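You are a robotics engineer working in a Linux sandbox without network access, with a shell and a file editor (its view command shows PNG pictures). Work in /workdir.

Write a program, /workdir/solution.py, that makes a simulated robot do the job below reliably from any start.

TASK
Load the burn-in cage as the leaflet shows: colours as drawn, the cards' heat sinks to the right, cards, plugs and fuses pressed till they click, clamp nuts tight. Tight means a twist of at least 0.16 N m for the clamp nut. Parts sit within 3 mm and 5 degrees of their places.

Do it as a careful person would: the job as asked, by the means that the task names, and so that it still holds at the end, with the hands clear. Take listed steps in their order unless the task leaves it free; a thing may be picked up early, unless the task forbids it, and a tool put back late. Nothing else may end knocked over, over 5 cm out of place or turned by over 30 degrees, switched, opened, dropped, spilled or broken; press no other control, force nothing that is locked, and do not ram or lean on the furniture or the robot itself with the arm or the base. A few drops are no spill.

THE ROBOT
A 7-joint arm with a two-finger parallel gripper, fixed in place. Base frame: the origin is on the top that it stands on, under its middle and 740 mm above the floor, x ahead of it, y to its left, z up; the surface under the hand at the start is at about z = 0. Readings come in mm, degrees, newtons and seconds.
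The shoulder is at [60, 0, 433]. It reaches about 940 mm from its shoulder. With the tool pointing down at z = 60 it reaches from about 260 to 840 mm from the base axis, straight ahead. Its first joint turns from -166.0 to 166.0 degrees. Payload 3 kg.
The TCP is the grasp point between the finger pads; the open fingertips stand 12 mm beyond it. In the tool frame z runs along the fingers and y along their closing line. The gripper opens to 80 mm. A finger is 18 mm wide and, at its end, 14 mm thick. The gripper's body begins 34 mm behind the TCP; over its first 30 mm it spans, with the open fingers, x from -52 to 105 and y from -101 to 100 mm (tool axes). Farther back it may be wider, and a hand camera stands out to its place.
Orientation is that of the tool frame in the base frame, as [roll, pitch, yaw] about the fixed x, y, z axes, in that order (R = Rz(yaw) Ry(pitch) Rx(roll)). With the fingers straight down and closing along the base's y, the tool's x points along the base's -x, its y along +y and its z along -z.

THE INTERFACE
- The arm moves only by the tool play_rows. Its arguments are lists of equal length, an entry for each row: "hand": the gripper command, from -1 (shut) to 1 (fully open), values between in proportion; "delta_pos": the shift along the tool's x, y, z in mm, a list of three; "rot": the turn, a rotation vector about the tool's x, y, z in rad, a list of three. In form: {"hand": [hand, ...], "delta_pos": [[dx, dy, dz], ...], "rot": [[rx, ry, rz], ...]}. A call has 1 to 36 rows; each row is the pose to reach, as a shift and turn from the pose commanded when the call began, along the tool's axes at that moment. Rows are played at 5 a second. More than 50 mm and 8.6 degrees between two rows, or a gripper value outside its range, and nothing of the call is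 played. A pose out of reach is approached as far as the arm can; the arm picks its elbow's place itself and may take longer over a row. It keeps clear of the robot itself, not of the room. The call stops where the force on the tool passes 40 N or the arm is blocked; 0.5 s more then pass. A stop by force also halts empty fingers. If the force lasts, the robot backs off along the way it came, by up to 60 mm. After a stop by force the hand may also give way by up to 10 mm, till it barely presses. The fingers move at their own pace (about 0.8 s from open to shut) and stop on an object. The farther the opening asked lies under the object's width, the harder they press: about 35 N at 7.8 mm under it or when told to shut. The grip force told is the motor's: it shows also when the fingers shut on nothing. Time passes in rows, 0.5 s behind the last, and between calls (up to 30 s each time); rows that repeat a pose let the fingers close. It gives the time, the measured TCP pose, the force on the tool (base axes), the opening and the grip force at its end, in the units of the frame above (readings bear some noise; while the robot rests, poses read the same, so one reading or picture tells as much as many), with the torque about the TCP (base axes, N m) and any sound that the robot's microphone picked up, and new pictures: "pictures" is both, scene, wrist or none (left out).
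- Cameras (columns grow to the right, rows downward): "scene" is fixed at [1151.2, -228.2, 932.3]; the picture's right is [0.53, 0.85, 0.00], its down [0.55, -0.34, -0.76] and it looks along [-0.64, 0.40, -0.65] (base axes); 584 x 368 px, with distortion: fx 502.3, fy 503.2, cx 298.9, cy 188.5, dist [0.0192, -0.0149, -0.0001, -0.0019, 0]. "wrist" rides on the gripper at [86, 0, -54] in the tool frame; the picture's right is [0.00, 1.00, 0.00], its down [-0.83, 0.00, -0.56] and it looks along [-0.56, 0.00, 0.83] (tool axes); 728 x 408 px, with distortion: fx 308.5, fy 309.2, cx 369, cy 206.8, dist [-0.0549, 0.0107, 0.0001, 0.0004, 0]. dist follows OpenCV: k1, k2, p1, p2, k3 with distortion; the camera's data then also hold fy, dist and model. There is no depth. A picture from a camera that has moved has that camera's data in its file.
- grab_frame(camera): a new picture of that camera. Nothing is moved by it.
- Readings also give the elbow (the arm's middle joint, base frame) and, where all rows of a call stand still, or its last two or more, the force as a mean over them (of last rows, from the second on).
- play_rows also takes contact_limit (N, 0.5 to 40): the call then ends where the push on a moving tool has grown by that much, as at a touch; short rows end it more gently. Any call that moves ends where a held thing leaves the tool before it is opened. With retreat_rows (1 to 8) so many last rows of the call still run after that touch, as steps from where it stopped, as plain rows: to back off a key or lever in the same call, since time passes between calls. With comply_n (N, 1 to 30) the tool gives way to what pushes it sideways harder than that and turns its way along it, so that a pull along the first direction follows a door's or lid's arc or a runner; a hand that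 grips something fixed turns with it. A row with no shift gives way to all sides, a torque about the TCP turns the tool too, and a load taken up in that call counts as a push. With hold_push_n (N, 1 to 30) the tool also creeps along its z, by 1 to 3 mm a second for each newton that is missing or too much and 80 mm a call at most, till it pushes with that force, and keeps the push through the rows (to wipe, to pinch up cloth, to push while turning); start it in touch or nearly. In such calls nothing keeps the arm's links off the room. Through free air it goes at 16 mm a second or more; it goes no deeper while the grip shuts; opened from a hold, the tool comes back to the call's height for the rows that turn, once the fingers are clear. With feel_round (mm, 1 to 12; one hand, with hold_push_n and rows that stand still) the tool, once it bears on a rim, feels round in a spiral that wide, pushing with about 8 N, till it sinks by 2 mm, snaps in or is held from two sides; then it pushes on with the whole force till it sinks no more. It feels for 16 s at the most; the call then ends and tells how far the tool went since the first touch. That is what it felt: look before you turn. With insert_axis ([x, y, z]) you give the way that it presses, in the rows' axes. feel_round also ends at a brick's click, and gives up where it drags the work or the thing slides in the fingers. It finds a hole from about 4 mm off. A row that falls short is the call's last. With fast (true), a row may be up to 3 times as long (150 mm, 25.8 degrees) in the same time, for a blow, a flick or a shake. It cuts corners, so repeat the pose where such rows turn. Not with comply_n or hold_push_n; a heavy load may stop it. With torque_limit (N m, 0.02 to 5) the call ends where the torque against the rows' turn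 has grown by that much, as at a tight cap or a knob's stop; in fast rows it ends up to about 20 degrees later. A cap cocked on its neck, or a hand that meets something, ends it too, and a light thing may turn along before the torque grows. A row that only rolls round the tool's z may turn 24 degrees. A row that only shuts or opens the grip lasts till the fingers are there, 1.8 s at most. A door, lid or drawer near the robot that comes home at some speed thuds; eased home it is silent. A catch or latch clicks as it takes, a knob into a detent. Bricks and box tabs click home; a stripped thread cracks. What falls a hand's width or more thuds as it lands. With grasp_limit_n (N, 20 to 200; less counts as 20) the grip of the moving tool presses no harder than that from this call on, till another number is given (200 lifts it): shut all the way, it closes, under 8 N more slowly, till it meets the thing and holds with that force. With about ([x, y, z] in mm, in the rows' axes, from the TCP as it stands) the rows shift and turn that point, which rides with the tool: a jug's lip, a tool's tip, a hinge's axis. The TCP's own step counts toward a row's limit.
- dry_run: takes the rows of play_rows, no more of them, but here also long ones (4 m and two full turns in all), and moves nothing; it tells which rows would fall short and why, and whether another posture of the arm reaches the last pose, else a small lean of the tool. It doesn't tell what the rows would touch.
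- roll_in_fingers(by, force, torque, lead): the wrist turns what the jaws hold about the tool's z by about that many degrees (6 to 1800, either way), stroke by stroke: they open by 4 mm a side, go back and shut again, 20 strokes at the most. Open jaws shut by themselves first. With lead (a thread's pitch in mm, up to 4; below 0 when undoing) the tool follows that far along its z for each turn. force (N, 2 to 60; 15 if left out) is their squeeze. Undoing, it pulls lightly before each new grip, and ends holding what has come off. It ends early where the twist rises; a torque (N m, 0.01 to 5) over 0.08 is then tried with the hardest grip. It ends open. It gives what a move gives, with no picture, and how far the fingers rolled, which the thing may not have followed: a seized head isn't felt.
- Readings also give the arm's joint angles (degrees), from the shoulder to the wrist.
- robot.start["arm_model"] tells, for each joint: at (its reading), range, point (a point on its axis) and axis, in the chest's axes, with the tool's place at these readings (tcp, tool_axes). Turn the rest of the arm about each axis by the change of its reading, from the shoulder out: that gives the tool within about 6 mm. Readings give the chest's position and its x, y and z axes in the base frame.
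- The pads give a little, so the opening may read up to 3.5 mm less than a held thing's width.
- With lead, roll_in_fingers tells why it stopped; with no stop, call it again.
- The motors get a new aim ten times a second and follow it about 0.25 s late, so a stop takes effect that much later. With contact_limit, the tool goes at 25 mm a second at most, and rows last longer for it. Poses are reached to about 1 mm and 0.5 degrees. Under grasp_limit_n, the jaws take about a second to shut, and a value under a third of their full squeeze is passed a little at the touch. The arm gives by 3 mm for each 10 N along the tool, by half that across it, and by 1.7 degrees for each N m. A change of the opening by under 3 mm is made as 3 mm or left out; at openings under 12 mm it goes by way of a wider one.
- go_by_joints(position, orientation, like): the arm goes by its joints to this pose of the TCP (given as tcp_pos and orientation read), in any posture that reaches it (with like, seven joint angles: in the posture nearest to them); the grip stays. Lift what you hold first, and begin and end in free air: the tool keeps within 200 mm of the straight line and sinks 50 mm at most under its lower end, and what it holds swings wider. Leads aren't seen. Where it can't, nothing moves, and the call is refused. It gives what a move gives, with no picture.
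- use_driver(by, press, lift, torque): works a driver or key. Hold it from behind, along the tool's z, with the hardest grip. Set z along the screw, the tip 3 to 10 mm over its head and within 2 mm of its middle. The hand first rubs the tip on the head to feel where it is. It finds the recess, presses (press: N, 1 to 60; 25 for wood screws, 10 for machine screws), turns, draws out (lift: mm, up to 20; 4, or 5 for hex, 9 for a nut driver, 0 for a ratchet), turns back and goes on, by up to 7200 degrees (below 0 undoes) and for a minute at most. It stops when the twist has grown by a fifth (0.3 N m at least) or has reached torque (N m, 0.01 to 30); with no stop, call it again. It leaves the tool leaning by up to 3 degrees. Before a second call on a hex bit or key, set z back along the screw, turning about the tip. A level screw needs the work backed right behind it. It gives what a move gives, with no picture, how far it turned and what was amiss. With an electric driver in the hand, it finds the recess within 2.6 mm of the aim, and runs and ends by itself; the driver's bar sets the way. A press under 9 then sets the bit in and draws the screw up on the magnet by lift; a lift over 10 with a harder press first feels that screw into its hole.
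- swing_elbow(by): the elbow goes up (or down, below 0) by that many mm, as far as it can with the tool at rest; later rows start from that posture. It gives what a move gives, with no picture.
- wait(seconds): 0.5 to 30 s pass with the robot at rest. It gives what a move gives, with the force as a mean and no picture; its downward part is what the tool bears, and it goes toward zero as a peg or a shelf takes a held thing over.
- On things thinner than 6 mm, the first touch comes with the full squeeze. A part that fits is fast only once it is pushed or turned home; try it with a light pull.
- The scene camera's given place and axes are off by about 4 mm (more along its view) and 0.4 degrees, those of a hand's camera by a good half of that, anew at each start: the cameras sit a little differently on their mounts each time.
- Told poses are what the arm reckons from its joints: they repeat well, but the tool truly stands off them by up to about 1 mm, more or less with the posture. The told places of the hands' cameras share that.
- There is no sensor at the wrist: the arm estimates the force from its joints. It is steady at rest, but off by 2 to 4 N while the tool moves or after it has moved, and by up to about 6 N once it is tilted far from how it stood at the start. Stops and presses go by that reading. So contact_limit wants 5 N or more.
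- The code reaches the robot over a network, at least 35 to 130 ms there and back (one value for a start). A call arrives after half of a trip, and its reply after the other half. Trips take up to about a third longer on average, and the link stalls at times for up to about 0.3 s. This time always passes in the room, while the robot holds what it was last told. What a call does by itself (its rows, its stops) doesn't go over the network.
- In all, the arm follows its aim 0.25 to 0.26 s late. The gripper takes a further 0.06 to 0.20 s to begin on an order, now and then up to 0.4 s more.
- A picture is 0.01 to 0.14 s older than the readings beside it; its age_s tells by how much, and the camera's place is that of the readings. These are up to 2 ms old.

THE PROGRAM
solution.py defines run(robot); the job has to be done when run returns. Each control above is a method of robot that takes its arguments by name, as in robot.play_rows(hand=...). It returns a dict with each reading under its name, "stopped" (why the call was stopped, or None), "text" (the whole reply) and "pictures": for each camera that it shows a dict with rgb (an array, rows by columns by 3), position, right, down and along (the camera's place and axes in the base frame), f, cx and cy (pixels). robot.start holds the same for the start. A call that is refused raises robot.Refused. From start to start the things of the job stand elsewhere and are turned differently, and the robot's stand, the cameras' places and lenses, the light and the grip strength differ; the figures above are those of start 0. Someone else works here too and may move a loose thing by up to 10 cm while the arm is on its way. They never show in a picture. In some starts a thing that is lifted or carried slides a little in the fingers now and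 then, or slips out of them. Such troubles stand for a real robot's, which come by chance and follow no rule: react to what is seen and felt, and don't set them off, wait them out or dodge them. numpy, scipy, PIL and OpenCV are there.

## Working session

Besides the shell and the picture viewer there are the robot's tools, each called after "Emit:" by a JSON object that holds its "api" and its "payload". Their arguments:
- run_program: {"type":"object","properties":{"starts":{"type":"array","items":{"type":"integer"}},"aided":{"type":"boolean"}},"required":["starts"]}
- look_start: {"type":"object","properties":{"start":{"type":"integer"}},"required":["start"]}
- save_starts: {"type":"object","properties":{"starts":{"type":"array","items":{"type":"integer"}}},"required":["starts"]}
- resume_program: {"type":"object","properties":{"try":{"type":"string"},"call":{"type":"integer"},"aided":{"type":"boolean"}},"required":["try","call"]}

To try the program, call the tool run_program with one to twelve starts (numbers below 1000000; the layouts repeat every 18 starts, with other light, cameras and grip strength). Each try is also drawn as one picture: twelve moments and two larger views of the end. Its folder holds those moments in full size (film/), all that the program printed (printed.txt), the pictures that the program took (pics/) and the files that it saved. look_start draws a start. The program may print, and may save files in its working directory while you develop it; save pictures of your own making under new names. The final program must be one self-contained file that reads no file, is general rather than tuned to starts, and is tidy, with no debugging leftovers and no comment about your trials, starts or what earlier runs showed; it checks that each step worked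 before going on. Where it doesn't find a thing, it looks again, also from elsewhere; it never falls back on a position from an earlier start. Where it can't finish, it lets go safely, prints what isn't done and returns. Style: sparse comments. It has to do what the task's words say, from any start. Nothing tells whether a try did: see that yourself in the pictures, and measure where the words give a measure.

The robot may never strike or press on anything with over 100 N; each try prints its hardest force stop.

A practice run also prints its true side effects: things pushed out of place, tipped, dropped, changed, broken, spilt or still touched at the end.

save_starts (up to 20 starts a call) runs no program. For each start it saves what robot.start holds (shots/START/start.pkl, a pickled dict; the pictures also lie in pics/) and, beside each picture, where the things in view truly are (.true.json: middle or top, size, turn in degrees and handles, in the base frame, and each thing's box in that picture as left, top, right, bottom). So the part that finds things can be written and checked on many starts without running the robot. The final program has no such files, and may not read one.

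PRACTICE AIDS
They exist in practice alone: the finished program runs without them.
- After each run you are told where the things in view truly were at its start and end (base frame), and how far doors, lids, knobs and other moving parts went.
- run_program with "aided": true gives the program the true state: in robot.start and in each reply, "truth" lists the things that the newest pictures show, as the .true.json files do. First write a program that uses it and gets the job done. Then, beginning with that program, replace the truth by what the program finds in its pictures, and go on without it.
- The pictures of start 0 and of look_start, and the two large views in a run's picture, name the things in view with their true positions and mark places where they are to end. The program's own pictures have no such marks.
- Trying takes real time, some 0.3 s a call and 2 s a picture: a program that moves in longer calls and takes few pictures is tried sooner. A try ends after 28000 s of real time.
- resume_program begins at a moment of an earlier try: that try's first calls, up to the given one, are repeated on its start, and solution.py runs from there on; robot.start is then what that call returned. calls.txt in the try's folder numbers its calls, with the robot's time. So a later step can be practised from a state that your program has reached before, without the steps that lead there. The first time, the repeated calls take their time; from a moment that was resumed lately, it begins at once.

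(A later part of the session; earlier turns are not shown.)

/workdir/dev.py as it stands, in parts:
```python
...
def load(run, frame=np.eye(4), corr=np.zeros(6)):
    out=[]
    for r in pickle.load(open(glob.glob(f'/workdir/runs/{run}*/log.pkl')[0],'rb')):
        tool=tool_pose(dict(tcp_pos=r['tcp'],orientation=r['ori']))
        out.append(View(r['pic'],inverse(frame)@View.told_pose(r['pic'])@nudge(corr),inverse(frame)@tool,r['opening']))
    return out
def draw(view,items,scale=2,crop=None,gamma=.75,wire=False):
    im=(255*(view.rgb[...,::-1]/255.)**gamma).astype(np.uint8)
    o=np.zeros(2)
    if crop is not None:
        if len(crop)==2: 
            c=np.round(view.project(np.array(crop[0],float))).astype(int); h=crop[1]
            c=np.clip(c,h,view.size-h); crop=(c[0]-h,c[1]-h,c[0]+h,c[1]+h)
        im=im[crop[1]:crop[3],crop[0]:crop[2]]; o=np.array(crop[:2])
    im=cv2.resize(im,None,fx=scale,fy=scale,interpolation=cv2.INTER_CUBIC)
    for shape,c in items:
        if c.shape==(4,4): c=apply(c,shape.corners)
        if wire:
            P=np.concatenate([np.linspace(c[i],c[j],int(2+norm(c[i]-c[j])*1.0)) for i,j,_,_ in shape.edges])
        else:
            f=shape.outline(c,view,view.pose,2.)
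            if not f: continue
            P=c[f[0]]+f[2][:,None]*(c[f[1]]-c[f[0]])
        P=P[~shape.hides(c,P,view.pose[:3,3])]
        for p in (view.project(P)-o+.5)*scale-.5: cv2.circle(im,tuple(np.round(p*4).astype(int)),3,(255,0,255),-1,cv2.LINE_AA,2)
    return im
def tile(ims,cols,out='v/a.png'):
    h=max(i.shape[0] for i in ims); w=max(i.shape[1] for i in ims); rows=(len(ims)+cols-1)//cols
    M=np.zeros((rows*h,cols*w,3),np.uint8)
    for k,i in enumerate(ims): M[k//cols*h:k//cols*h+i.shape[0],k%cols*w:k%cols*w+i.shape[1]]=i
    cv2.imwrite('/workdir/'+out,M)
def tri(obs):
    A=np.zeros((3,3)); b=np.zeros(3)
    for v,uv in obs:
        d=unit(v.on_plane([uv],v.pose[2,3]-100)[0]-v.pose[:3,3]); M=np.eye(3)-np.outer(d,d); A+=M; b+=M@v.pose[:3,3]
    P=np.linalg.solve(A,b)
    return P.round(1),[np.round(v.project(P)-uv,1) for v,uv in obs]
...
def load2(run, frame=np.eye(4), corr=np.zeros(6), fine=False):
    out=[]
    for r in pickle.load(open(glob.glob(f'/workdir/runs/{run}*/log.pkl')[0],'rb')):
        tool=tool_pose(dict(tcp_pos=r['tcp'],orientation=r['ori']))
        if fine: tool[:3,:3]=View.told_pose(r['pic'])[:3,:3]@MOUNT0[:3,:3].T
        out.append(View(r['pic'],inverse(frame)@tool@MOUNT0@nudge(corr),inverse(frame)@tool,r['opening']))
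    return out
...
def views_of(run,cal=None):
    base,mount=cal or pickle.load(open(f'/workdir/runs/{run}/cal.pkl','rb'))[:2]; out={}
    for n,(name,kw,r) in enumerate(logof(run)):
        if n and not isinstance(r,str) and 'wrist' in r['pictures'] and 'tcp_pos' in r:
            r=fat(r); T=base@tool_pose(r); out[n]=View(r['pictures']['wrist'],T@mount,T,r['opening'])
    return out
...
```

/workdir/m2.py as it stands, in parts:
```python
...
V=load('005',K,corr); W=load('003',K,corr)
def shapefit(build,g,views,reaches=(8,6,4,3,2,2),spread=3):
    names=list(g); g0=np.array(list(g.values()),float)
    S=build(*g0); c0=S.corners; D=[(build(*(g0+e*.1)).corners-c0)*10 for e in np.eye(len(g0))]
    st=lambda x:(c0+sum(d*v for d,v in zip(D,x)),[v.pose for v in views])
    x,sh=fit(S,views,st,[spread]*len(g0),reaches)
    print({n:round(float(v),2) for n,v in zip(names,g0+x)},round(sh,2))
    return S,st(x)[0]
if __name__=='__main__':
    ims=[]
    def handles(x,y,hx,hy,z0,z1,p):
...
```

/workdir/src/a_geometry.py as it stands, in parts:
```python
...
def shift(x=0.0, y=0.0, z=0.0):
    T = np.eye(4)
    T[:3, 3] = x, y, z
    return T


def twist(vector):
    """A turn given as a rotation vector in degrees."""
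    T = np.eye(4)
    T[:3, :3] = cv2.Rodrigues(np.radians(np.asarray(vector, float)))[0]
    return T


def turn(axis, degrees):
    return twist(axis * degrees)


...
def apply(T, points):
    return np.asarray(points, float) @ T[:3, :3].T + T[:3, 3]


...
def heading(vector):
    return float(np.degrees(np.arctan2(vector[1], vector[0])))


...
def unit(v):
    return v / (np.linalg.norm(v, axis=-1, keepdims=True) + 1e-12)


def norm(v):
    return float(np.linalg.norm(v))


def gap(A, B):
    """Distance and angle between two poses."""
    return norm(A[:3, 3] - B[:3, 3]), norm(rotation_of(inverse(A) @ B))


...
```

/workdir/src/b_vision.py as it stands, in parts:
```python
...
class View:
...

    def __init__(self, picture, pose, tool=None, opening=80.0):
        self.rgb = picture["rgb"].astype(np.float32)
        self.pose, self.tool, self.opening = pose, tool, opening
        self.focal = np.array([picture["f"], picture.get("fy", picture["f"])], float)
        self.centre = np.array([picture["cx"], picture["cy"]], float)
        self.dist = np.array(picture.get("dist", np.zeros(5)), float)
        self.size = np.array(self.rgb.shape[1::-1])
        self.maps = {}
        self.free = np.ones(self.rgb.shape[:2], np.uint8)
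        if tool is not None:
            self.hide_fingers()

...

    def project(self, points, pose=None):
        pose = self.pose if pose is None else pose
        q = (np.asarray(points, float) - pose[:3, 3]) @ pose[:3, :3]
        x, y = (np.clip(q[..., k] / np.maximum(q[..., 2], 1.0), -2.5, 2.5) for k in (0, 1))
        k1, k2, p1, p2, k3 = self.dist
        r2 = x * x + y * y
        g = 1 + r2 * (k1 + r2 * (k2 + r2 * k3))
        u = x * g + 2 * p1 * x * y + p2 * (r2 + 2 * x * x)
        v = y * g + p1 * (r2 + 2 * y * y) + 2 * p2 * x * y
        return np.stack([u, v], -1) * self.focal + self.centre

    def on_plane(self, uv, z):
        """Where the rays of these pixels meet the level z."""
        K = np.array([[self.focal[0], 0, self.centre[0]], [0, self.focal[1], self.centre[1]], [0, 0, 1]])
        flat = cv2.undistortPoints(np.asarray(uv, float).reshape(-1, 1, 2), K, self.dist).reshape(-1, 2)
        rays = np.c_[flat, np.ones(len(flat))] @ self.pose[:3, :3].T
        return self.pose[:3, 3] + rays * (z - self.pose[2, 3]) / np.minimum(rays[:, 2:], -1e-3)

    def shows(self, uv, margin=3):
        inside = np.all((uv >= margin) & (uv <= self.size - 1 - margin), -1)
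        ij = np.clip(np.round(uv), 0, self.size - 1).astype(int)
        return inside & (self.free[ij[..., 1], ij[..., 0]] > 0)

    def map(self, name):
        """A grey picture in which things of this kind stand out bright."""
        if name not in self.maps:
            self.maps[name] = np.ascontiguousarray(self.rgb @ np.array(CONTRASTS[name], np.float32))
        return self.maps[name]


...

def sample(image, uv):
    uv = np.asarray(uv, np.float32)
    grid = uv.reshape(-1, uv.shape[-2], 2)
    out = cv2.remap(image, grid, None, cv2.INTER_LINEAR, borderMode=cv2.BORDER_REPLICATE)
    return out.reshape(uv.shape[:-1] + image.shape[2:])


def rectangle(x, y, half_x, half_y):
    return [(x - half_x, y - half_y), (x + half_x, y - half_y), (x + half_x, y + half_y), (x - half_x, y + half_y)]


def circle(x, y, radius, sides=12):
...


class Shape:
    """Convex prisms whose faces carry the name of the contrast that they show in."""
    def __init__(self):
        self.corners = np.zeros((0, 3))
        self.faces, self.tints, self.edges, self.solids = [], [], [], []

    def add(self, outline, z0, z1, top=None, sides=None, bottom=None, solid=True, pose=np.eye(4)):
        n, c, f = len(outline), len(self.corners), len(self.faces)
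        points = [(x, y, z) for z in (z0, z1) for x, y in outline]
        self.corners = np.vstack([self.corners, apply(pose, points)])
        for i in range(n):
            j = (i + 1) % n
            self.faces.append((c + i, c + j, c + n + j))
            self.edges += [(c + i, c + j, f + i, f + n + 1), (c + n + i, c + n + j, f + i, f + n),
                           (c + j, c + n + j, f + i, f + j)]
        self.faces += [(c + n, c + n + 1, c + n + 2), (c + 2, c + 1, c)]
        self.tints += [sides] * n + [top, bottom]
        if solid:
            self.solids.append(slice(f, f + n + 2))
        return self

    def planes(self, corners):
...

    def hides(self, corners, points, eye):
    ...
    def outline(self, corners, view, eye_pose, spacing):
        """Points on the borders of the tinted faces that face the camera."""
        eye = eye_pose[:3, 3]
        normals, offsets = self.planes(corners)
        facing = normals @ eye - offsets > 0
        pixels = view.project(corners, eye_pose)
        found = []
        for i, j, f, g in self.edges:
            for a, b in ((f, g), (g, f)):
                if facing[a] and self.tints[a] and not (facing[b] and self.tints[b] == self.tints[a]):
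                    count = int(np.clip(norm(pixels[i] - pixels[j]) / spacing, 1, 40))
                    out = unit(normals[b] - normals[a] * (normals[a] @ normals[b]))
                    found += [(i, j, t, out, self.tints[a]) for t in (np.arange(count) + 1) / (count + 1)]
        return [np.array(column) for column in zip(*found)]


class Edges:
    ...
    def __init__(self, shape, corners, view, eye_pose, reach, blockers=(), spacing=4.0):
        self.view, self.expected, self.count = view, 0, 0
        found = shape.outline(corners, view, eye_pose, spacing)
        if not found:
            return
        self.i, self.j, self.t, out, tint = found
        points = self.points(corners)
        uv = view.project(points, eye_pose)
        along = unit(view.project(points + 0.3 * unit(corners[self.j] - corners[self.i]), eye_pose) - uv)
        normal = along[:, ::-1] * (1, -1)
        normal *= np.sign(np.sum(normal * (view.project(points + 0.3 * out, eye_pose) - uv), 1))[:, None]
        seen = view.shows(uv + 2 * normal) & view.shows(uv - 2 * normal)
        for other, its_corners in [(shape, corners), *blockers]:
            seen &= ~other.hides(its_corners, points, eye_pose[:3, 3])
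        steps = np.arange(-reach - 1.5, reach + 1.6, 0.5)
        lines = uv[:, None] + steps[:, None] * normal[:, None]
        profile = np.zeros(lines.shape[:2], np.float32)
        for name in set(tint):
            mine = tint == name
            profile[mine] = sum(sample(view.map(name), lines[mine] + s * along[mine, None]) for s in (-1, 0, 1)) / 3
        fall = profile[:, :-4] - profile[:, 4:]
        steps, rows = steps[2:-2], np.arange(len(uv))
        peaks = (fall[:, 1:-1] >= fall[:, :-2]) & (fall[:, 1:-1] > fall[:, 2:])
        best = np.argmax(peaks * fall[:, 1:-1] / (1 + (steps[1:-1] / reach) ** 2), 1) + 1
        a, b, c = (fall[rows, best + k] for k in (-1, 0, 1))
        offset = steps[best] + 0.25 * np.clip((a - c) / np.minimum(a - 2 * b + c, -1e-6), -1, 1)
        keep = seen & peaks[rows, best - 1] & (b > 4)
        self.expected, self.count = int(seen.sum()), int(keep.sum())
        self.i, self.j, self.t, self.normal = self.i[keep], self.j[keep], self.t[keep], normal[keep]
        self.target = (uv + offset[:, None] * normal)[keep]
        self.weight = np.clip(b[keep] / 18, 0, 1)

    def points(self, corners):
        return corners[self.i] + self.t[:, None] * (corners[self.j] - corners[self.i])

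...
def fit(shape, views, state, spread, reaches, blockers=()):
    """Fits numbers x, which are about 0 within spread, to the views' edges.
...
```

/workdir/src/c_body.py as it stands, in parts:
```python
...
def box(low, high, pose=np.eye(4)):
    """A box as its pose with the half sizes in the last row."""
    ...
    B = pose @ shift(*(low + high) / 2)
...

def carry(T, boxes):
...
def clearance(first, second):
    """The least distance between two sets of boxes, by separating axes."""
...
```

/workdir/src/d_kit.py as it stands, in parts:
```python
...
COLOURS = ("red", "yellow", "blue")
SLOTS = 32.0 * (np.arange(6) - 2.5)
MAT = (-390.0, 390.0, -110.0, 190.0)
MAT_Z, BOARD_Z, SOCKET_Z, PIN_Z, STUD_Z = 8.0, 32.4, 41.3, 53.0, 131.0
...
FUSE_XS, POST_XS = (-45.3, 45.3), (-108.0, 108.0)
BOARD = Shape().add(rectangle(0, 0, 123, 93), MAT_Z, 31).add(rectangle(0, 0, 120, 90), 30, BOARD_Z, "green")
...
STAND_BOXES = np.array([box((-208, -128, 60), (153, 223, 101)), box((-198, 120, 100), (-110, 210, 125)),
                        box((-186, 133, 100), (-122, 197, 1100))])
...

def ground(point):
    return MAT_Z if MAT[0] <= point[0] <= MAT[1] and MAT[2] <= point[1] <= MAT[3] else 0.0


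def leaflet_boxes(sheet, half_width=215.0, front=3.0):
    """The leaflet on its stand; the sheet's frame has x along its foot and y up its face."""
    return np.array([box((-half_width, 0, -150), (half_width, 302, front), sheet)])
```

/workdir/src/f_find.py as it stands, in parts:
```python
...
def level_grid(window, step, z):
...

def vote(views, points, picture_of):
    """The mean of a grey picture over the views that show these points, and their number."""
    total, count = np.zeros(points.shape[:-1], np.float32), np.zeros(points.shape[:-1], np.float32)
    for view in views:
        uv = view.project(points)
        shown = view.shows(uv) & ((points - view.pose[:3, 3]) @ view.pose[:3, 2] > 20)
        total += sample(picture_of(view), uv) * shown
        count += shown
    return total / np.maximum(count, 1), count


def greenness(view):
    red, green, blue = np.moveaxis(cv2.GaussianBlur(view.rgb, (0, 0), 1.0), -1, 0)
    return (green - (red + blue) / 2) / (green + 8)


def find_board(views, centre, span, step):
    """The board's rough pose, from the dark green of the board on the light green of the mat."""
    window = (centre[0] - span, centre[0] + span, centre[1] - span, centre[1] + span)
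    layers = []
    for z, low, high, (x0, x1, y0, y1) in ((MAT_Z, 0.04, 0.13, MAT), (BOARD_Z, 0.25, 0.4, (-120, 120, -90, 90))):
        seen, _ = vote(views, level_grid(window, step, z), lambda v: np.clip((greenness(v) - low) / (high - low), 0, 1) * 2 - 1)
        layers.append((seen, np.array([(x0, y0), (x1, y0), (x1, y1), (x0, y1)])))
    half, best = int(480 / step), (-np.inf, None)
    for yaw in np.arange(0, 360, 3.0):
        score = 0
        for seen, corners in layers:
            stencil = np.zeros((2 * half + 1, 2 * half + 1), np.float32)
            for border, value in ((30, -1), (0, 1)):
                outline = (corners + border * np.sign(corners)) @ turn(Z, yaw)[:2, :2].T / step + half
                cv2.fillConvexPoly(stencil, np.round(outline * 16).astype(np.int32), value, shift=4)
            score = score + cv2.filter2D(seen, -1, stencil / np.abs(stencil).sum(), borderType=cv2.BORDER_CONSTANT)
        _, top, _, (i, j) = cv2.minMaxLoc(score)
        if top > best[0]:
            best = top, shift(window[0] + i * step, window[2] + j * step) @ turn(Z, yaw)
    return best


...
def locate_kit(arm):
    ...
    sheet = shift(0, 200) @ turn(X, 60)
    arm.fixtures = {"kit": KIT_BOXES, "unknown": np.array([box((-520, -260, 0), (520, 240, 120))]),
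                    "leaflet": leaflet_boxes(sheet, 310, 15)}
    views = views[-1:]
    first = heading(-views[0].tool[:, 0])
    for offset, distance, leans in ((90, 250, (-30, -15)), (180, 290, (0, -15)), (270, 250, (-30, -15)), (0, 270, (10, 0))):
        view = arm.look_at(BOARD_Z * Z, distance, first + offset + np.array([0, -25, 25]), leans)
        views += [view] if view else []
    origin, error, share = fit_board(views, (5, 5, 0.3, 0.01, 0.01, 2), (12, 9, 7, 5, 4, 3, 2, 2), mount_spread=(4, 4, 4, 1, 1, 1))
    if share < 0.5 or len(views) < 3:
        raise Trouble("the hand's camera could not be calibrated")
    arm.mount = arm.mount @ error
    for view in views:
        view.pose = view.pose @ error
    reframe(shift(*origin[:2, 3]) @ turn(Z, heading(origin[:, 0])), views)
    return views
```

View /workdir/v/a.png

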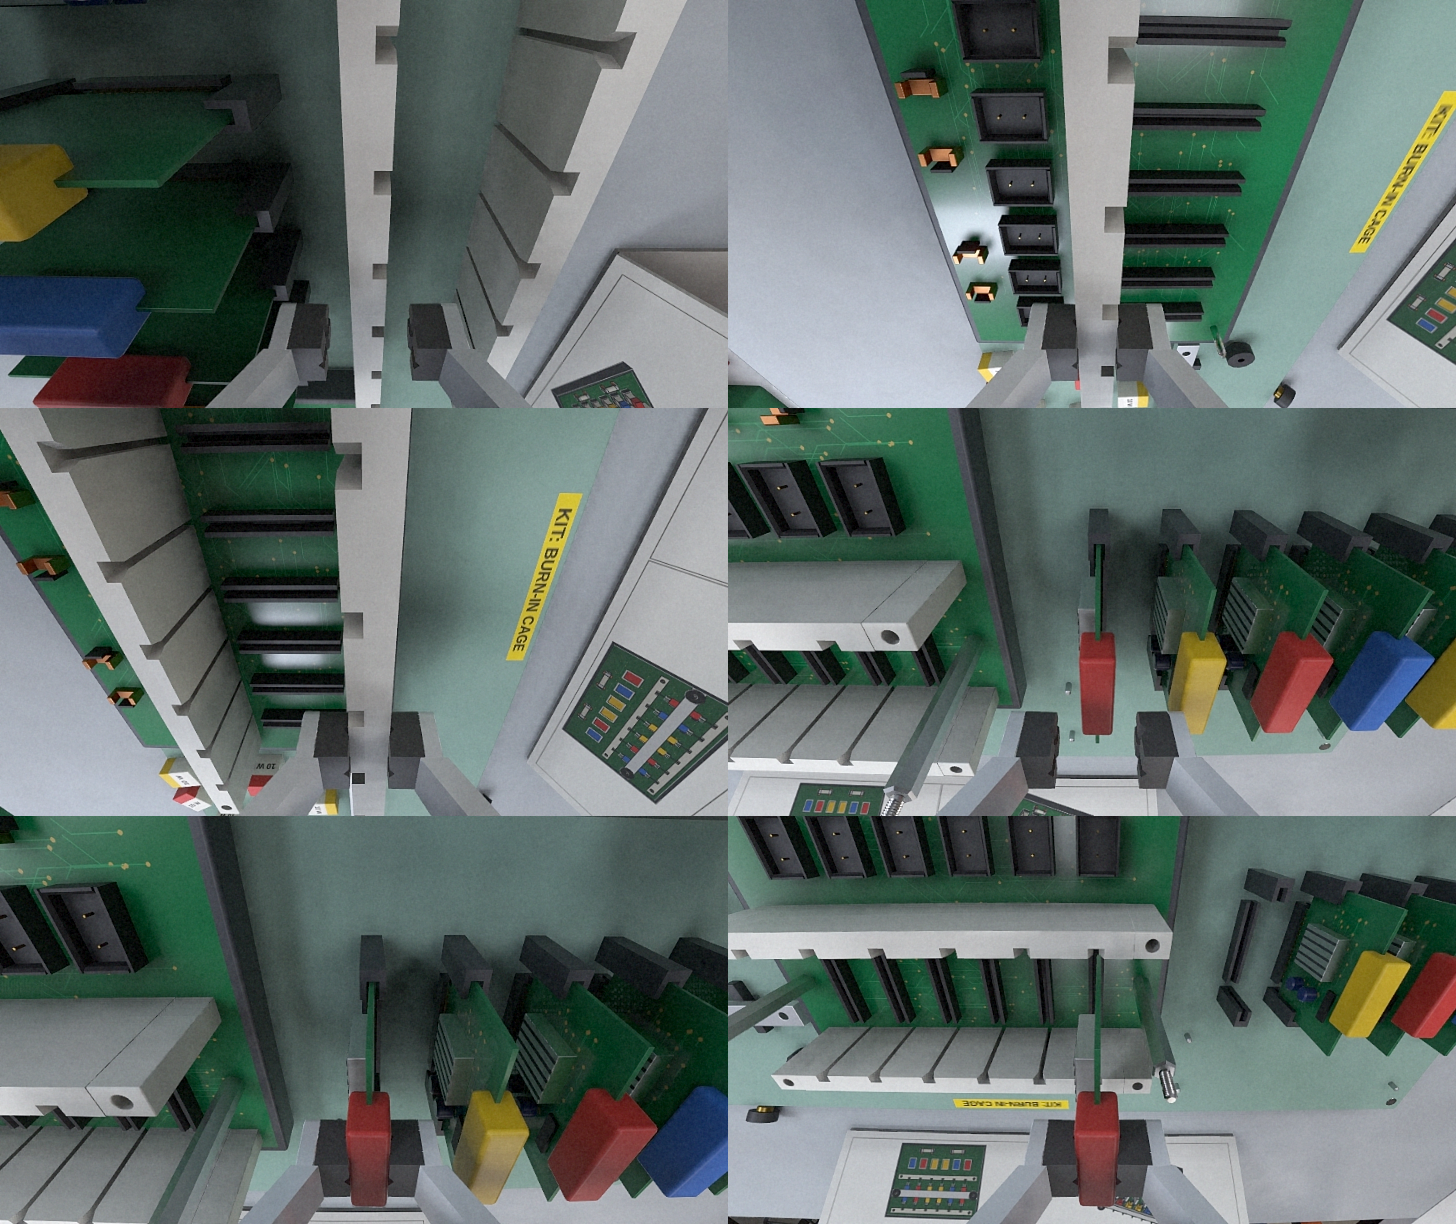

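```bash
cd /workdir && python3 - <<'E'
import re
p='src/b_vision.py'; s=open(p).read()
s=s.replace('''    def __init__(self, picture, pose, tool=None, opening=80.0):
        self.rgb = picture["rgb"].astype(np.float32)
''','''    def __init__(self, picture, pose, tool=None, opening=80.0, gain=1.0):
        self.rgb = picture["rgb"].astype(np.float32) * np.float32(gain)
''')
s=s.replace('''    def project(self, points, pose=None):''','''    def hide_box(self, B):
        pixels = np.stack(np.meshgrid(*(np.arange(1.5, n, 4) for n in self.size)), -1)
        rays, eye = self.rays(pixels) @ B[:3, :3] + 1e-9, (self.pose[:3, 3] - B[:3, 3]) @ B[:3, :3]
        near, far = (-np.sign(rays) * B[3, :3] - eye) / rays, (np.sign(rays) * B[3, :3] - eye) / rays
        missed = (near.max(1).clip(0) > far.min(1)).reshape(pixels.shape[:2]).astype(np.uint8)
        self.free &= cv2.resize(cv2.erode(missed, None), tuple(map(int, self.size)), interpolation=cv2.INTER_NEAREST)

    def project(self, points, pose=None):''')
a=s.index('    def on_plane'); b=s.index('    def shows')
s=s[:a]+'''    def rays(self, uv):
        K = np.array([[self.focal[0], 0, self.centre[0]], [0, self.focal[1], self.centre[1]], [0, 0, 1]])
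        flat = cv2.undistortPoints(np.asarray(uv, float).reshape(-1, 1, 2), K, self.dist).reshape(-1, 2)
        return np.c_[flat, np.ones(len(flat))] @ self.pose[:3, :3].T

'''+s[b:]
a=s.index('    def map(self'); b=s.index('def sample(')
s=s[:a]+'''    def map(self, tint):
        """A grey picture in which things of this tint stand out bright."""
        if tint not in self.maps:
            grey = np.ascontiguousarray(self.rgb @ np.array(CONTRASTS[tint], np.float32))
            self.maps[tint] = cv2.GaussianBlur(grey, (0, 0), 1.0) if tint == "cream" else grey
        return self.maps[tint]

    def mask(self, tint):
        """How surely each pixel has this tint, from 0 to 1."""
        if (tint, "mask") not in self.maps:
            red, green, blue = cv2.split(cv2.GaussianBlur(self.rgb, (0, 0), 0.8))
            total = red + green + blue + 20
            verdure = (green - (red + blue) / 2) / (green + 8)
            if tint in ("light", "dark"):
                small = np.clip(cv2.resize(total, None, fx=0.25, fy=0.25, interpolation=cv2.INTER_AREA) / 3, 0, 255)
                around = 3.0 * cv2.resize(cv2.medianBlur(small.astype(np.uint8), 31), total.shape[::-1])
            masks = {
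                "red": lambda: ramp((red - green) / total, 0.2, 0.3),
                "yellow": lambda: ramp((green - blue) / total, 0.12, 0.2) * ramp((red - green) / total, 0, 0.03),
                "blue": lambda: ramp((blue - red) / total, 0.14, 0.24),
                "cream": lambda: ramp((red - blue) / total, 0, 0.02) * ramp((red - blue) / total, 0.2, 0.12) * ramp(total, 130, 220),
                "light": lambda: ramp(total / around, 1.0, 1.2) * ramp(verdure, 0.1, 0.05),
                "dark": lambda: ramp(total / around, 0.9, 0.65) * ramp(verdure, 0.12, 0.07),
                "green": lambda: ramp(verdure, 0.25, 0.4),
                "mat": lambda: ramp(verdure, 0.04, 0.13)}
            self.maps[tint, "mask"] = masks[tint]().astype(np.float32)
        return self.maps[tint, "mask"]


CONTRASTS = {
    "dark": (0.6, -1.0, 0.0), "green": (-0.9, 1.0, 0.0), "hole": (-0.2, -0.2, -0.2), "light": (0.4, 0.0, 0.3),
    "red": (0.8, -0.9, 0.0), "yellow": (0.45, 0.35, -0.9), "blue": (-0.45, -0.45, 0.9), "cream": (1.1, -0.2, -0.8),
}


def ramp(values, zero, one):
    return np.clip((values - zero) / (one - zero), 0, 1)


'''+s[b:]
open(p,'w').write(s)

p='src/f_find.py'; s=open(p).read()
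a=s.index('def greenness'); b=s.index('def find_board')
s=s[:a]+s[b:]
s=s.replace('''    for z, low, high, (x0, x1, y0, y1) in ((MAT_Z, 0.04, 0.13, MAT), (BOARD_Z, 0.25, 0.4, (-120, 120, -90, 90))):
        seen, _ = vote(views, level_grid(window, step, z), lambda v: np.clip((greenness(v) - low) / (high - low), 0, 1) * 2 - 1)
''','''    for z, tint, (x0, x1, y0, y1) in ((MAT_Z, "mat", MAT), (BOARD_Z, "green", (-120, 120, -90, 90))):
        seen = vote(views, level_grid(window, step, z), [tint])[tint]
''')
a=s.index('def vote'); b=s.index('def find_board')
s=s[:a]+'''def vote(views, points, tints):
    """For each tint, how well the views agree that these points have it, from -1 to 1."""
    sums, count = {tint: 0 for tint in tints}, np.zeros(points.shape[:-1], np.float32)
    for view in views:
        uv = view.project(points)
        depth = (points - view.pose[:3, 3]) @ view.pose[:3, 2]
        weight = (view.shows(uv) * (depth > 20) * ramp(-unit(points - view.pose[:3, 3])[..., 2], 0.3, 0.9) ** 2).astype(np.float32)
        count += weight
        for tint in tints:
            sums[tint] = sums[tint] + weight * (2 * sample(view.mask(tint), uv) - 1)
    return {tint: sums[tint] / (count + 0.02) for tint in tints}


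'''+s[b:]
s=s.replace("(5, 5, 0.3, 0.01, 0.01, 2)","(5, 5, 0.01, 0.01, 0.01, 2)")
open(p,'w').write(s)
E
cat >> src/d_kit.py <<'E'


class Kind:
    """A sort of part: its looks, its boxes, its ways to rest and its symmetries, all in its own frame.

    A rest is the part's pose over the point of the ground under its middle.
    """

    def __init__(self, name, shape, boxes, rests, same, colour=None):
        self.name, self.shape, self.rests, self.same, self.colour = name, shape, rests, same, colour
        self.boxes = np.array([box(low, high) for low, high in boxes])
        self.label = f"{colour} {name}" if colour else name


class Part:
    def __init__(self, kind, pose, score=1.0):
        self.kind, self.pose, self.score, self.seated = kind, pose, score, False

    @property
    def blocker(self):
        return self.kind.shape, apply(self.pose, self.kind.shape.corners)


def rest(height, axis=X, angle=0):
    return shift(z=height) @ turn(axis, angle)


def guide_kind():
    shape = Shape().add(rectangle(0, 0, 112, 6), -25, 25, "light")
    for x in (-104, 104):
        shape.add(circle(x, 0, 3), 24, 25, "hole", solid=False)
    for x in SLOTS:
        shape.add(rectangle(x, 3.3, 3.7, 2.7), 24, 25, "hole", solid=False)
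    return Kind("guide", shape, [((-112, -6, -25), (112, 6, 25))], [rest(25)], [np.eye(4)])


def card_kind(colour):
    shape = Shape().add(rectangle(0, 0, 6, 20), 24, 40, colour, colour)
    shape.add(rectangle(0, 0, 0.8, 40), -30, 30).add(rectangle(0, 0, 0.8, 25), -40, -30).add(rectangle(5, -8.5, 4, 12.5), -18, 10)
    boxes = [((-6, -20, 24), (6, 20, 40)), ((-1, -40, -30), (1, 40, 30)), ((-1, -25, -40), (1, 25, -30)), ((0, -25, -22), (10, 30, 12))]
    return Kind("card", shape, boxes, [rest(42)], [np.eye(4)], colour)


def plug_kind(colour):
    shape = Shape().add(rectangle(0, 0, 8, 12), 5, 15, colour, colour).add(rectangle(0, 0, 8, 12), -15, 5, None, "cream", "cream")
    rests = [rest(15), rest(8, Y, 90), rest(12, X, 90)]
    return Kind("plug", shape, [((-8, -12, -15), (8, 12, 15))], rests, [np.eye(4), turn(Z, 180)], colour)


def fuse_kind():
    shape = Shape().add(circle(0, 0, 5.15), -12, 12, None, "cream", pose=turn(Y, 90))
    for z in (-19, 12):
        shape.add(circle(0, 0, 5.15), z, z + 7, pose=turn(Y, 90))
    return Kind("fuse", shape, [((-19, -5.1, -5.1), (19, 5.1, 5.1))], [rest(5.15)], [np.eye(4), turn(Z, 180)])


def bar_kind():
    shape = Shape().add(rectangle(0, 0, 120, 9), -4, 4, "light")
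    for x in POST_XS:
        shape.add(circle(x, 0, 3.5), 3, 4, "hole", solid=False)
    return Kind("bar", shape, [((-120, -9, -4), (120, 9, 4))], [rest(12), rest(4)], [np.eye(4), turn(Z, 180)])


def nut_kind():
    shape = Shape().add(circle(0, 0, 12), -3, 7, "dark", "dark").add(circle(0, 0, 2.9), 6, 7, "hole", solid=False)
    return Kind("nut", shape, [((-11, -11, -7), (11, 11, 7))], [rest(7)], [turn(Z, a) for a in range(0, 360, 30)])


GUIDE, FUSE, BAR, NUT = guide_kind(), fuse_kind(), bar_kind(), nut_kind()
CARDS, PLUGS = {c: card_kind(c) for c in COLOURS}, {c: plug_kind(c) for c in COLOURS}
E
python3 - <<'E'
p='/workdir/src/d_kit.py'; s=open(p).read()
a=s.index('def ground'); b=s.index('def leaflet_boxes')
s=s[:a]+'''def inside(points, window):
    """How far points lie inside a window (x0, x1, y0, y1)."""
    x, y = points[..., 0], points[..., 1]
    return np.minimum(np.minimum(x - window[0], window[1] - x), np.minimum(y - window[2], window[3] - y))


def ground(points, blur=0.1):
    return MAT_Z * ramp(inside(points, MAT), -blur, blur) + (BOARD_Z - MAT_Z) * ramp(inside(points, BOARD_EDGE), -blur, blur)


'''+s[b:]
s=s.replace('MAT = (-390.0, 390.0, -110.0, 190.0)','MAT, BOARD_EDGE = (-390.0, 390.0, -110.0, 190.0), (-123.0, 123.0, -93.0, 93.0)')
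open(p,'w').write(s)
E
cat > src/g_parts.py <<'E'


# ---------------------------------------------------------------- finding the parts

GRID = 2.0


def top_faces(kind, rest):
    """The height of a resting part's upper faces and their outlines by tint."""
    shape = kind.shape
    corners = apply(rest, shape.corners)
    normals, _ = shape.planes(corners)
    outlines, heights = {}, []
    for face, tint in enumerate(shape.tints):
        if tint and tint != "hole" and normals[face, 2] > 0.1:
            points = corners[[k for i, j, f, g in shape.edges if face in (f, g) for k in (i, j)]]
            outlines.setdefault(tint, []).append(points[:, :2])
            heights.append(points[:, 2].mean())
    return round(float(np.mean(heights))), {tint: np.vstack(points) for tint, points in outlines.items()}


def stencil(points, yaw, half):
    """Weights that compare what lies inside an outline with the rim round it."""
    fine = np.zeros((4 * (2 * half + 1),) * 2, np.uint8)
    hull = cv2.convexHull(np.round((points @ turn(Z, yaw)[:2, :2].T / GRID + half + 0.375) * 64).astype(np.int32))
    cv2.fillConvexPoly(fine, hull, 1, shift=4)
    rim = cv2.dilate(fine, cv2.getStructuringElement(cv2.MORPH_ELLIPSE, (21, 21))) - fine
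    return cv2.resize((fine / fine.sum() - rim / rim.sum()).astype(np.float32), (2 * half + 1,) * 2, interpolation=cv2.INTER_AREA) * 8


def guesses(kind, views, window, slices):
    """Poses at which the top of a resting part of this kind matches the views, the best first."""
    found = []
    for rest in kind.rests:
        height, outlines = top_faces(kind, rest)
        points = level_grid(window, GRID, height)
        points[..., 2] += ground(points, 8)
        for tint in outlines:
            if (height, tint) not in slices:
                tints = COLOURS + ("cream",) if kind.colour else [tint]
                slices.update({(height, t): v for t, v in vote(views, points, tints).items()})
        radius = max(np.linalg.norm(p, axis=1).max() for p in outlines.values())
        yaws = np.arange(0, 360 if len(outlines) > 1 else 180, min(15, 250 / radius))
        scores = np.array([np.min([cv2.filter2D(slices[height, tint], -1, stencil(p, yaw, int(radius / GRID) + 4))
                                   for tint, p in outlines.items()], 0) for yaw in yaws])
        best = scores.max(0)
        for i, j in np.argwhere((best > 0.3) & (best == cv2.dilate(best, np.ones((9, 9), np.uint8)))):
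            pose = shift(*points[i, j] - height * Z) @ turn(Z, yaws[np.argmax(scores[:, i, j])]) @ rest
            found.append((float(best[i, j]), pose))
    return sorted(found, key=lambda guess: -guess[0])


def best_views(views, kind, pose, count=4):
    points = apply(pose, kind.shape.corners)

    def worth(view):
        line = pose[:3, 3] - view.pose[:3, 3]
        return view.shows(view.project(points)).mean() * (line @ view.pose[:3, 2] > 20) * -unit(line)[2] / norm(line)

    ranked = sorted(views, key=worth, reverse=True)[:count]
    return [view for view in ranked if worth(view) > 0.3 * worth(ranked[0])]


def fit_part(kind, pose, views, spread, reaches, blockers=()):
    """Fits a part's pose; spread holds the likely errors along and about the kit's axes."""
    def moved(x):
        return shift(*pose[:3, 3] + x[:3]) @ twist(x[3:]) @ shift(*-pose[:3, 3]) @ pose

    x, share = fit(kind.shape, views, lambda x: (apply(moved(x), kind.shape.corners), [v.pose for v in views]), spread, reaches, blockers)
    return moved(x), share


def blockers_near(parts, pose, without=None, radius=160):
    near = [p.blocker for p in parts if p is not without and norm(p.pose[:2, 3] - pose[:2, 3]) < radius]
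    return near + [(BOARD, BOARD.corners)]


def find_parts(kinds, views, window, known):
    """New parts of these kinds in a window; a kind is listed as often as parts of it are wanted."""
    slices, found = {}, []
    for name in dict.fromkeys(kind.name for kind in kinds):
        wanted, tried = [kind for kind in kinds if kind.name == name], []

        def is_free(kind, pose):
            others = [carry(p.pose, p.kind.boxes) for p in known + found]
            return not others or clearance(carry(pose, kind.boxes), np.concatenate(others)) > -3

        for kind in dict.fromkeys(wanted):
            free = [(match, pose) for match, pose in guesses(kind, views, window, slices) if is_free(kind, pose)]
            for match, guess in free[:3 * wanted.count(kind) + 2]:
                for flip in (0, 180) if len(kind.same) == 1 and not kind.colour else (0,):
                    pose = shift(*guess[:3, 3]) @ turn(Z, flip) @ shift(*-guess[:3, 3]) @ guess
                    pose, share = fit_part(kind, pose, best_views(views, kind, pose), (3, 3, 3, 4, 4, 6), (6, 4, 3, 2, 2),
                                           blockers_near(known + found, pose))
                    tried.append(Part(kind, pose, share * match ** 0.5))
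                    tried[-1].info = (round(match, 2), round(share, 2))
        for part in sorted(tried, key=lambda part: -part.score):
            if part.score > 0.3 and part.kind in wanted and is_free(part.kind, part.pose):
                wanted.remove(part.kind)
                found.append(part)
        find_parts.rejected += [p for p in tried if p not in found]
    return found
E
cat > d1.py <<'E'
from dev import *
def balanced(run):
    V=list(views_of(run).values()); base=pickle.load(open(f'runs/{run}/cal.pkl','rb'))[0]
    G=level_grid(MAT,6,8).reshape(-1,3); G=G[inside(G,BOARD_EDGE)<-15]; C=[]
    for v in V[:5]:
        uv=v.project(G); c=sample(v.rgb,uv[v.shows(uv)][None])[0]
        g=(c[:,1]-(c[:,0]+c[:,2])/2)/(c[:,1]+8); C.append(c[(g>.06)&(g<.28)])
    gain=np.array([96,115,101])/np.median(np.vstack(C),0)
    for v in V: v.rgb*=np.float32(gain); v.hide_box(carry(base,STAND_BOXES)[0])
    return V,base
if __name__=='__main__':
  for s in sys.argv[1:]:
    V,base=balanced(f'007_start{s}'); t=time.time(); find_parts.rejected=[]
    kinds=[GUIDE]*2+[BAR]+list(CARDS.values())*2+list(PLUGS.values())*2+[NUT]*2+[FUSE]*2
    P=find_parts(kinds,V,(-520,520,-260,260),[])
    print('start',s,len(P),round(time.time()-t,1))
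    for p in P:
        if p.kind.name!='card' or p.score<.75: print('  ',p.kind.label,p.pose[:3,3].round(1),'tilt',round(np.degrees(np.arccos(np.abs(p.pose[2,:3]).max())),1),'yaw',round(heading(p.pose[:,0] if p.kind.name!='plug' else p.pose[:,1])),p.info)
    R=[p for p in find_parts.rejected if p.score>.25 and all(norm(p.pose[:2,3]-q.pose[:2,3])>12 for q in P)]
    print('   rejected',[(p.kind.label,p.pose[:3,3].round().tolist(),p.info) for p in R])
    print('   rivals',[(p.kind.label,round(p.score/q.score,2)) for p in find_parts.rejected for q in P if norm(p.pose[:2,3]-q.pose[:2,3])<12 and p.score>.75*q.score and min(gap(p.pose@S,q.pose)[1] for S in q.kind.same)>20 and p.kind!=FUSE])
    pickle.dump([(p.kind.label,p.pose) for p in P],open(f'runs/007_start{s}/parts.pkl','wb'))
E
python3 d1.py 0 1 14
```

```text
start 0 19 9.6
   guide [-257.7   96.    32.7] tilt 0.2 yaw 0 (0.76, 0.86)
   guide [-257.6  151.9   32.6] tilt 0.4 yaw 180 (0.72, 0.82)
   bar [259.9  70.   19.1] tilt 0.1 yaw 0 (0.87, 0.99)
   red card [-244.9   18.1   50.5] tilt 2.6 yaw 0 (0.69, 0.89)
   blue card [-282.7   17.2   49.3] tilt 1.4 yaw 180 (0.74, 0.73)
   red card [-175.    17.7   49.8] tilt 0.7 yaw 0 (0.62, 0.77)
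   yellow card [-209.8   17.7   49.7] tilt 0.5 yaw 1 (0.55, 0.71)
   blue plug [275.  -10.1  22.7] tilt 0.5 yaw 90 (0.63, 0.94)
   blue plug [ 240.1 -129.4    7.9] tilt 0.4 yaw -126 (0.64, 0.92)
   yellow plug [181.2 -50.8  15.3] tilt 1.3 yaw -70 (0.64, 0.75)
   red plug [161.2  -4.5  15.5] tilt 0.8 yaw -54 (0.64, 0.7)
   red plug [224.7 -72.1  22.8] tilt 1.4 yaw 90 (0.68, 0.61)
   yellow plug [224.4 -10.1  22.6] tilt 1.4 yaw 90 (0.62, 0.58)
   nut [145.  174.8  14.6] tilt 0.5 yaw 16 (0.71, 0.98)
   nut [269.  172.8  14.4] tilt 0.4 yaw 14 (0.74, 0.95)
   fuse [ 361.4 -128.9    4.5] tilt 0.4 yaw 49 (0.73, 0.89)
   fuse [374.9 -22.2  12.2] tilt 0.6 yaw 136 (0.69, 0.82)
   rejected [('fuse', [180.0, 243.0, 5.0], (0.51, 0.38)), ('fuse', [148.0, 241.0, 5.0], (0.51, 0.4))]
   rivals [('guide', 0.78), ('guide', 0.86), ('bar', 0.8)]
start 1 18 9.2
   guide [-258.   152.    32.6] tilt 0.8 yaw 180 (0.63, 0.83)
   guide [-257.9   95.5   33.1] tilt 0.5 yaw 0 (0.62, 0.82)
   bar [260.   70.   19.4] tilt 1.0 yaw 0 (0.89, 0.97)
   red card [-177.9   18.1   49. ] tilt 6.1 yaw 0 (0.62, 0.82)
   red card [-244.7   17.1   50. ] tilt 3.0 yaw 0 (0.64, 0.68)
   yellow card [-207.7   17.9   48.7] tilt 4.1 yaw 0 (0.44, 0.72)
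   blue plug [287.8 -17.4  15.4] tilt 0.7 yaw 115 (0.62, 0.93)
   blue plug [275.  -72.   22.4] tilt 0.6 yaw 90 (0.69, 0.88)
   yellow plug [239.1  32.2  15.1] tilt 0.5 yaw -176 (0.7, 0.78)
   red plug [230.3 -95.6  15.2] tilt 1.3 yaw -54 (0.68, 0.75)
   yellow plug [186.8 -92.   15. ] tilt 0.4 yaw 12 (0.65, 0.74)
   red plug [175.6  -9.9  22.8] tilt 3.3 yaw 90 (0.64, 0.69)
   nut [166.8 121.1  14.4] tilt 0.7 yaw 3 (0.74, 1.0)
   fuse [ 373.2 -101.    11.7] tilt 1.0 yaw 132 (0.72, 0.91)
   fuse [413.6 -60.4   3.5] tilt 0.4 yaw 35 (0.54, 0.86)
   rejected [('bar', [-312.0, 154.0, 10.0], (0.45, 0.64)), ('nut', [261.0, 200.0, 10.0], (0.54, 0.35)), ('fuse', [50.0, 234.0, 9.0], (0.49, 0.37)), ('fuse', [101.0, 231.0, 11.0], (0.49, 0.42)), ('fuse', [176.0, 233.0, 8.0], (0.39, 0.43))]
   rivals [('guide', 0.87), ('guide', 0.83)]
start 14 19 10.5
   guide [-257.8   96.2   32.9] tilt 0.2 yaw 0 (0.64, 0.86)
   guide [-257.8  152.6   32.9] tilt 1.2 yaw 180 (0.6, 0.86)
   bar [259.9  69.3  19.7] tilt 1.2 yaw 0 (0.77, 0.98)
   yellow card [-320.4   16.8   50.2] tilt 4.2 yaw 0 (0.74, 0.85)
   red card [-244.6   18.7   50.3] tilt 3.3 yaw 1 (0.66, 0.84)
   blue card [-279.3   17.6   49.3] tilt 4.0 yaw 180 (0.67, 0.8)
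   yellow card [-208.    17.9   50.7] tilt 4.5 yaw -180 (0.44, 0.84)
   red card [-176.1   18.    49.3] tilt 2.9 yaw 0 (0.56, 0.64)
   blue plug [274.9 -10.2  23.1] tilt 1.6 yaw 90 (0.67, 0.88)
   blue plug [ 270.8 -121.2   13.2] tilt 11.0 yaw -10 (0.55, 0.9)
   red plug [251.3 -68.6  15.7] tilt 2.3 yaw 149 (0.63, 0.8)
   yellow plug [153.8 -59.6  15.5] tilt 0.4 yaw 168 (0.69, 0.75)
   yellow plug [235.2  12.8  15.7] tilt 0.3 yaw -58 (0.67, 0.72)
   red plug [175.5  -9.6  22.6] tilt 4.3 yaw 91 (0.72, 0.55)
   nut [193.2 175.6  15.1] tilt 0.7 yaw 1 (0.71, 0.99)
   nut [270.9 155.7  15.5] tilt 0.5 yaw 15 (0.77, 0.95)
   fuse [301.7 -49.5  12.6] tilt 0.5 yaw 92 (0.72, 0.74)
   fuse [318.7  19.4  12.5] tilt 0.2 yaw 161 (0.73, 0.74)
   rejected [('fuse', [-157.0, 151.0, 12.0], (0.35, 0.5))]
   rivals [('guide', 0.82), ('guide', 0.86)]
```

```bash
cd /workdir && python3 - <<'E'
p='src/b_vision.py'; s=open(p).read()
s=s.replace("def add(self, outline, z0, z1, top=None, sides=None, bottom=None, solid=True, pose=np.eye(4)):","def add(self, outline, z0, z1, top=None, sides=None, bottom=None, solid=True, pose=np.eye(4), rounding=0.0):")
s=s.replace("self.faces, self.tints, self.edges, self.solids = [], [], [], []","self.faces, self.tints, self.edges, self.solids, self.roundings = [], [], [], [], []")
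s=s.replace("        self.tints += [sides] * n + [top, bottom]\n","        self.tints += [sides] * n + [top, bottom]\n        self.roundings += [rounding] * (n + 2)\n")
s=s.replace('''                    found += [(i, j, t, out, self.tints[a]) for t in (np.arange(count) + 1) / (count + 1)]
''','''                    inset = 0 * out
                    if self.roundings[a] and not facing[b]:
                        both = normals[a] + normals[b]
                        side = unit(np.cross(corners[j] - corners[i], corners[i] - eye))
                        inset = self.roundings[a] * (side * np.sign(side @ both) - both)
                    found += [(i, j, t, out, inset, self.tints[a]) for t in (np.arange(count) + 1) / (count + 1)]
''')
s=s.replace("self.i, self.j, self.t, out, tint = found","self.i, self.j, self.t, out, self.inset, tint = found")
s=s.replace("seen &= ~other.hides(its_corners, points, eye_pose[:3, 3])","seen &= ~other.hides(its_corners, points - self.inset, eye_pose[:3, 3])")
s=s.replace("self.i, self.j, self.t, self.normal = self.i[keep], self.j[keep], self.t[keep], normal[keep]","self.i, self.j, self.t, self.inset, self.normal = (a[keep] for a in (self.i, self.j, self.t, self.inset, normal))")
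s=s.replace("return corners[self.i] + self.t[:, None] * (corners[self.j] - corners[self.i])","return corners[self.i] + self.t[:, None] * (corners[self.j] - corners[self.i]) + self.inset")
open(p,'w').write(s)
p='dev.py'; s=open(p).read()
s=s.replace("P=c[f[0]]+f[2][:,None]*(c[f[1]]-c[f[0]])","P=c[f[0]]+f[2][:,None]*(c[f[1]]-c[f[0]])+f[4]*(not wire)")
s=s.replace("P=P[~shape.hides(c,P,view.pose[:3,3])]","P=P[~shape.hides(c,P-(0 if wire else f[4]),view.pose[:3,3])]")
s=s.replace("v.on_plane([uv],v.pose[2,3]-100)[0]-v.pose[:3,3]","v.rays([uv])[0]")
s+='''
def shapefit(build,g,views,reaches=(8,6,4,3,2,2),spread=3):
    names=list(g); g0=np.array(list(g.values()),float)
    S=build(*g0); c0=S.corners; D=[(build(*(g0+e*.1)).corners-c0)*10 for e in np.eye(len(g0))]
    st=lambda x:(c0+sum(d*v for d,v in zip(D,x)),[v.pose for v in views])
    x,sh=fit(S,views,st,[spread]*len(g0),reaches)
    print({n:round(float(v),2) for n,v in zip(names,g0+x)},round(sh,2))
    return S,st(x)[0]
'''
open(p,'w').write(s)
E
python3 - <<'E'
from dev import *
corr=np.array([-1.61,2.05,-1.37,-.19,-.33,-.12]); K=shift(254.69,286.45)@turn(Z,.15)
V=load2('005',K,corr); W=load2('003',K,corr)
for v in V+W: v.rgb*=np.float32([.96,1,1.047])
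ims=[]
vs=[V[14],V[15],W[15],W[17],W[5]]
for r in (0,1,1.5,2):
    def handles(x,y,hx,hy,z0,z1,p):
        s=Shape()
        for k,c in enumerate(['blue','yellow','blue','red','yellow','red']): s.add(rectangle(x+p*k,y,hx,hy),z0,z1,c,c,rounding=r)
        return s
    m=shapefit(handles,dict(x=-353,y=18,hx=6,hy=20,z0=74,z1=90,p=36),vs)
ims+=[draw(v,[m],2,((-200,18,70),130)) for v in vs[:1]]
vs=[V[20],W[12],W[14],V[25],V[0],V[24]]
for r in (0,.5,1,1.5):
    def plug(x,y,hx,hy,z0,z1,bx,by,zb):
        return Shape().add(rectangle(x,y,hx,hy),z0,z1,'yellow','yellow',rounding=r).add(rectangle(x,y,bx,by),zb,z0,None,'cream',rounding=r)
    m=shapefit(plug,dict(x=226,y=-10,hx=8,hy=12,z0=28,z1=38,bx=8,by=12,zb=8),vs)
ims+=[draw(v,[m],4,((226,-10,25),65)) for v in vs[:1]]
def guides(x,y,hx,hy,z,nx,ny):
    s=Shape().add(rectangle(x,y,hx,hy),8,z,'light')
    for e in(-1,1): s.add(circle(x+e*104,y,3),z-1,z,'hole',solid=False)
    for k in SLOTS: s.add(rectangle(x+k,y+hy-ny,nx,ny),z-1,z,'hole',solid=False)
    return s
vs=[V[18],V[15],W[15],W[17],W[16],W[7]]
m=shapefit(guides,dict(x=-257.6,y=96.2,hx=112,hy=6,z=58,nx=3.7,ny=2.7),vs,(3,3,2,2)); ims+=[draw(v,[m],4,((-190,100,58),65)) for v in vs[:1]]
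def fuse(x,y,z,yaw,r,l):
    return Shape().add(circle(0,0,r),-l,l,None,'cream',pose=shift(x,y,z)@turn(Z,yaw)@turn(Y,90))
vs=[V[21],V[22],W[12],W[13]]
m=shapefit(fuse,dict(x=361.4,y=-128.9,z=5,yaw=49,r=5,l=12),vs); ims+=[draw(v,[m],4,((361,-129,5),65)) for v in vs[:1]]
def nut(x,y,r,z0,z1,rh):
    return Shape().add(circle(x,y,r,24),z0,z1,'dark','dark').add(circle(x,y,rh),z1-1,z1,'hole',solid=False)
vs=[V[19],W[3],W[14],V[0],V[25],V[24]]
m=shapefit(nut,dict(x=269,y=173,r=12,z0=12,z1=22,rh=2.9),vs); ims+=[draw(v,[],4,((268,173,15),65)) for v in vs[:1]]
U=list(views_of('007_start1').values())
v=best_views(U,NUT,shift(261,200,10))
ims.append(np.vstack([np.hstack([draw(u,[],4,((261,200,10),32)) for u in v[k:k+2]]) for k in (0,2)]))
tile(ims,3)
E
```

```text
{'x': -353.26, 'y': 18.26, 'hx': 5.64, 'hy': 19.52, 'z0': 75.25, 'z1': 90.28, 'p': 35.93} 0.91
{'x': -353.25, 'y': 18.3, 'hx': 5.81, 'hy': 19.74, 'z0': 74.83, 'z1': 90.62, 'p': 35.93} 0.94
{'x': -353.24, 'y': 18.32, 'hx': 5.89, 'hy': 19.85, 'z0': 74.63, 'z1': 90.79, 'p': 35.93} 0.94
{'x': -353.21, 'y': 18.32, 'hx': 5.97, 'hy': 19.95, 'z0': 74.46, 'z1': 90.98, 'p': 35.93} 0.94
{'x': 224.71, 'y': -10.58, 'hx': 7.52, 'hy': 11.97, 'z0': 27.77, 'z1': 38.08, 'bx': 7.52, 'by': 11.93, 'zb': 9.02} 0.51
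{'x': 224.75, 'y': -10.59, 'hx': 7.66, 'hy': 12.07, 'z0': 27.54, 'z1': 38.2, 'bx': 7.72, 'by': 11.98, 'zb': 8.74} 0.48
{'x': 224.76, 'y': -10.62, 'hx': 7.84, 'hy': 12.14, 'z0': 27.36, 'z1': 38.3, 'bx': 7.92, 'by': 12.04, 'zb': 8.49} 0.47
{'x': 224.7, 'y': -10.7, 'hx': 8.11, 'hy': 12.17, 'z0': 27.16, 'z1': 38.37, 'bx': 8.11, 'by': 12.11, 'zb': 8.16} 0.49
{'x': -257.31, 'y': 96.62, 'hx': 111.8, 'hy': 6.11, 'z': 58.0, 'nx': 3.5, 'ny': 2.31} 0.85
{'x': 361.31, 'y': -129.19, 'z': 5.75, 'yaw': 50.11, 'r': 4.89, 'l': 11.9} 0.74
{'x': 269.72, 'y': 172.68, 'r': 11.87, 'z0': 11.85, 'z1': 21.73, 'rh': 2.88} 0.96
```

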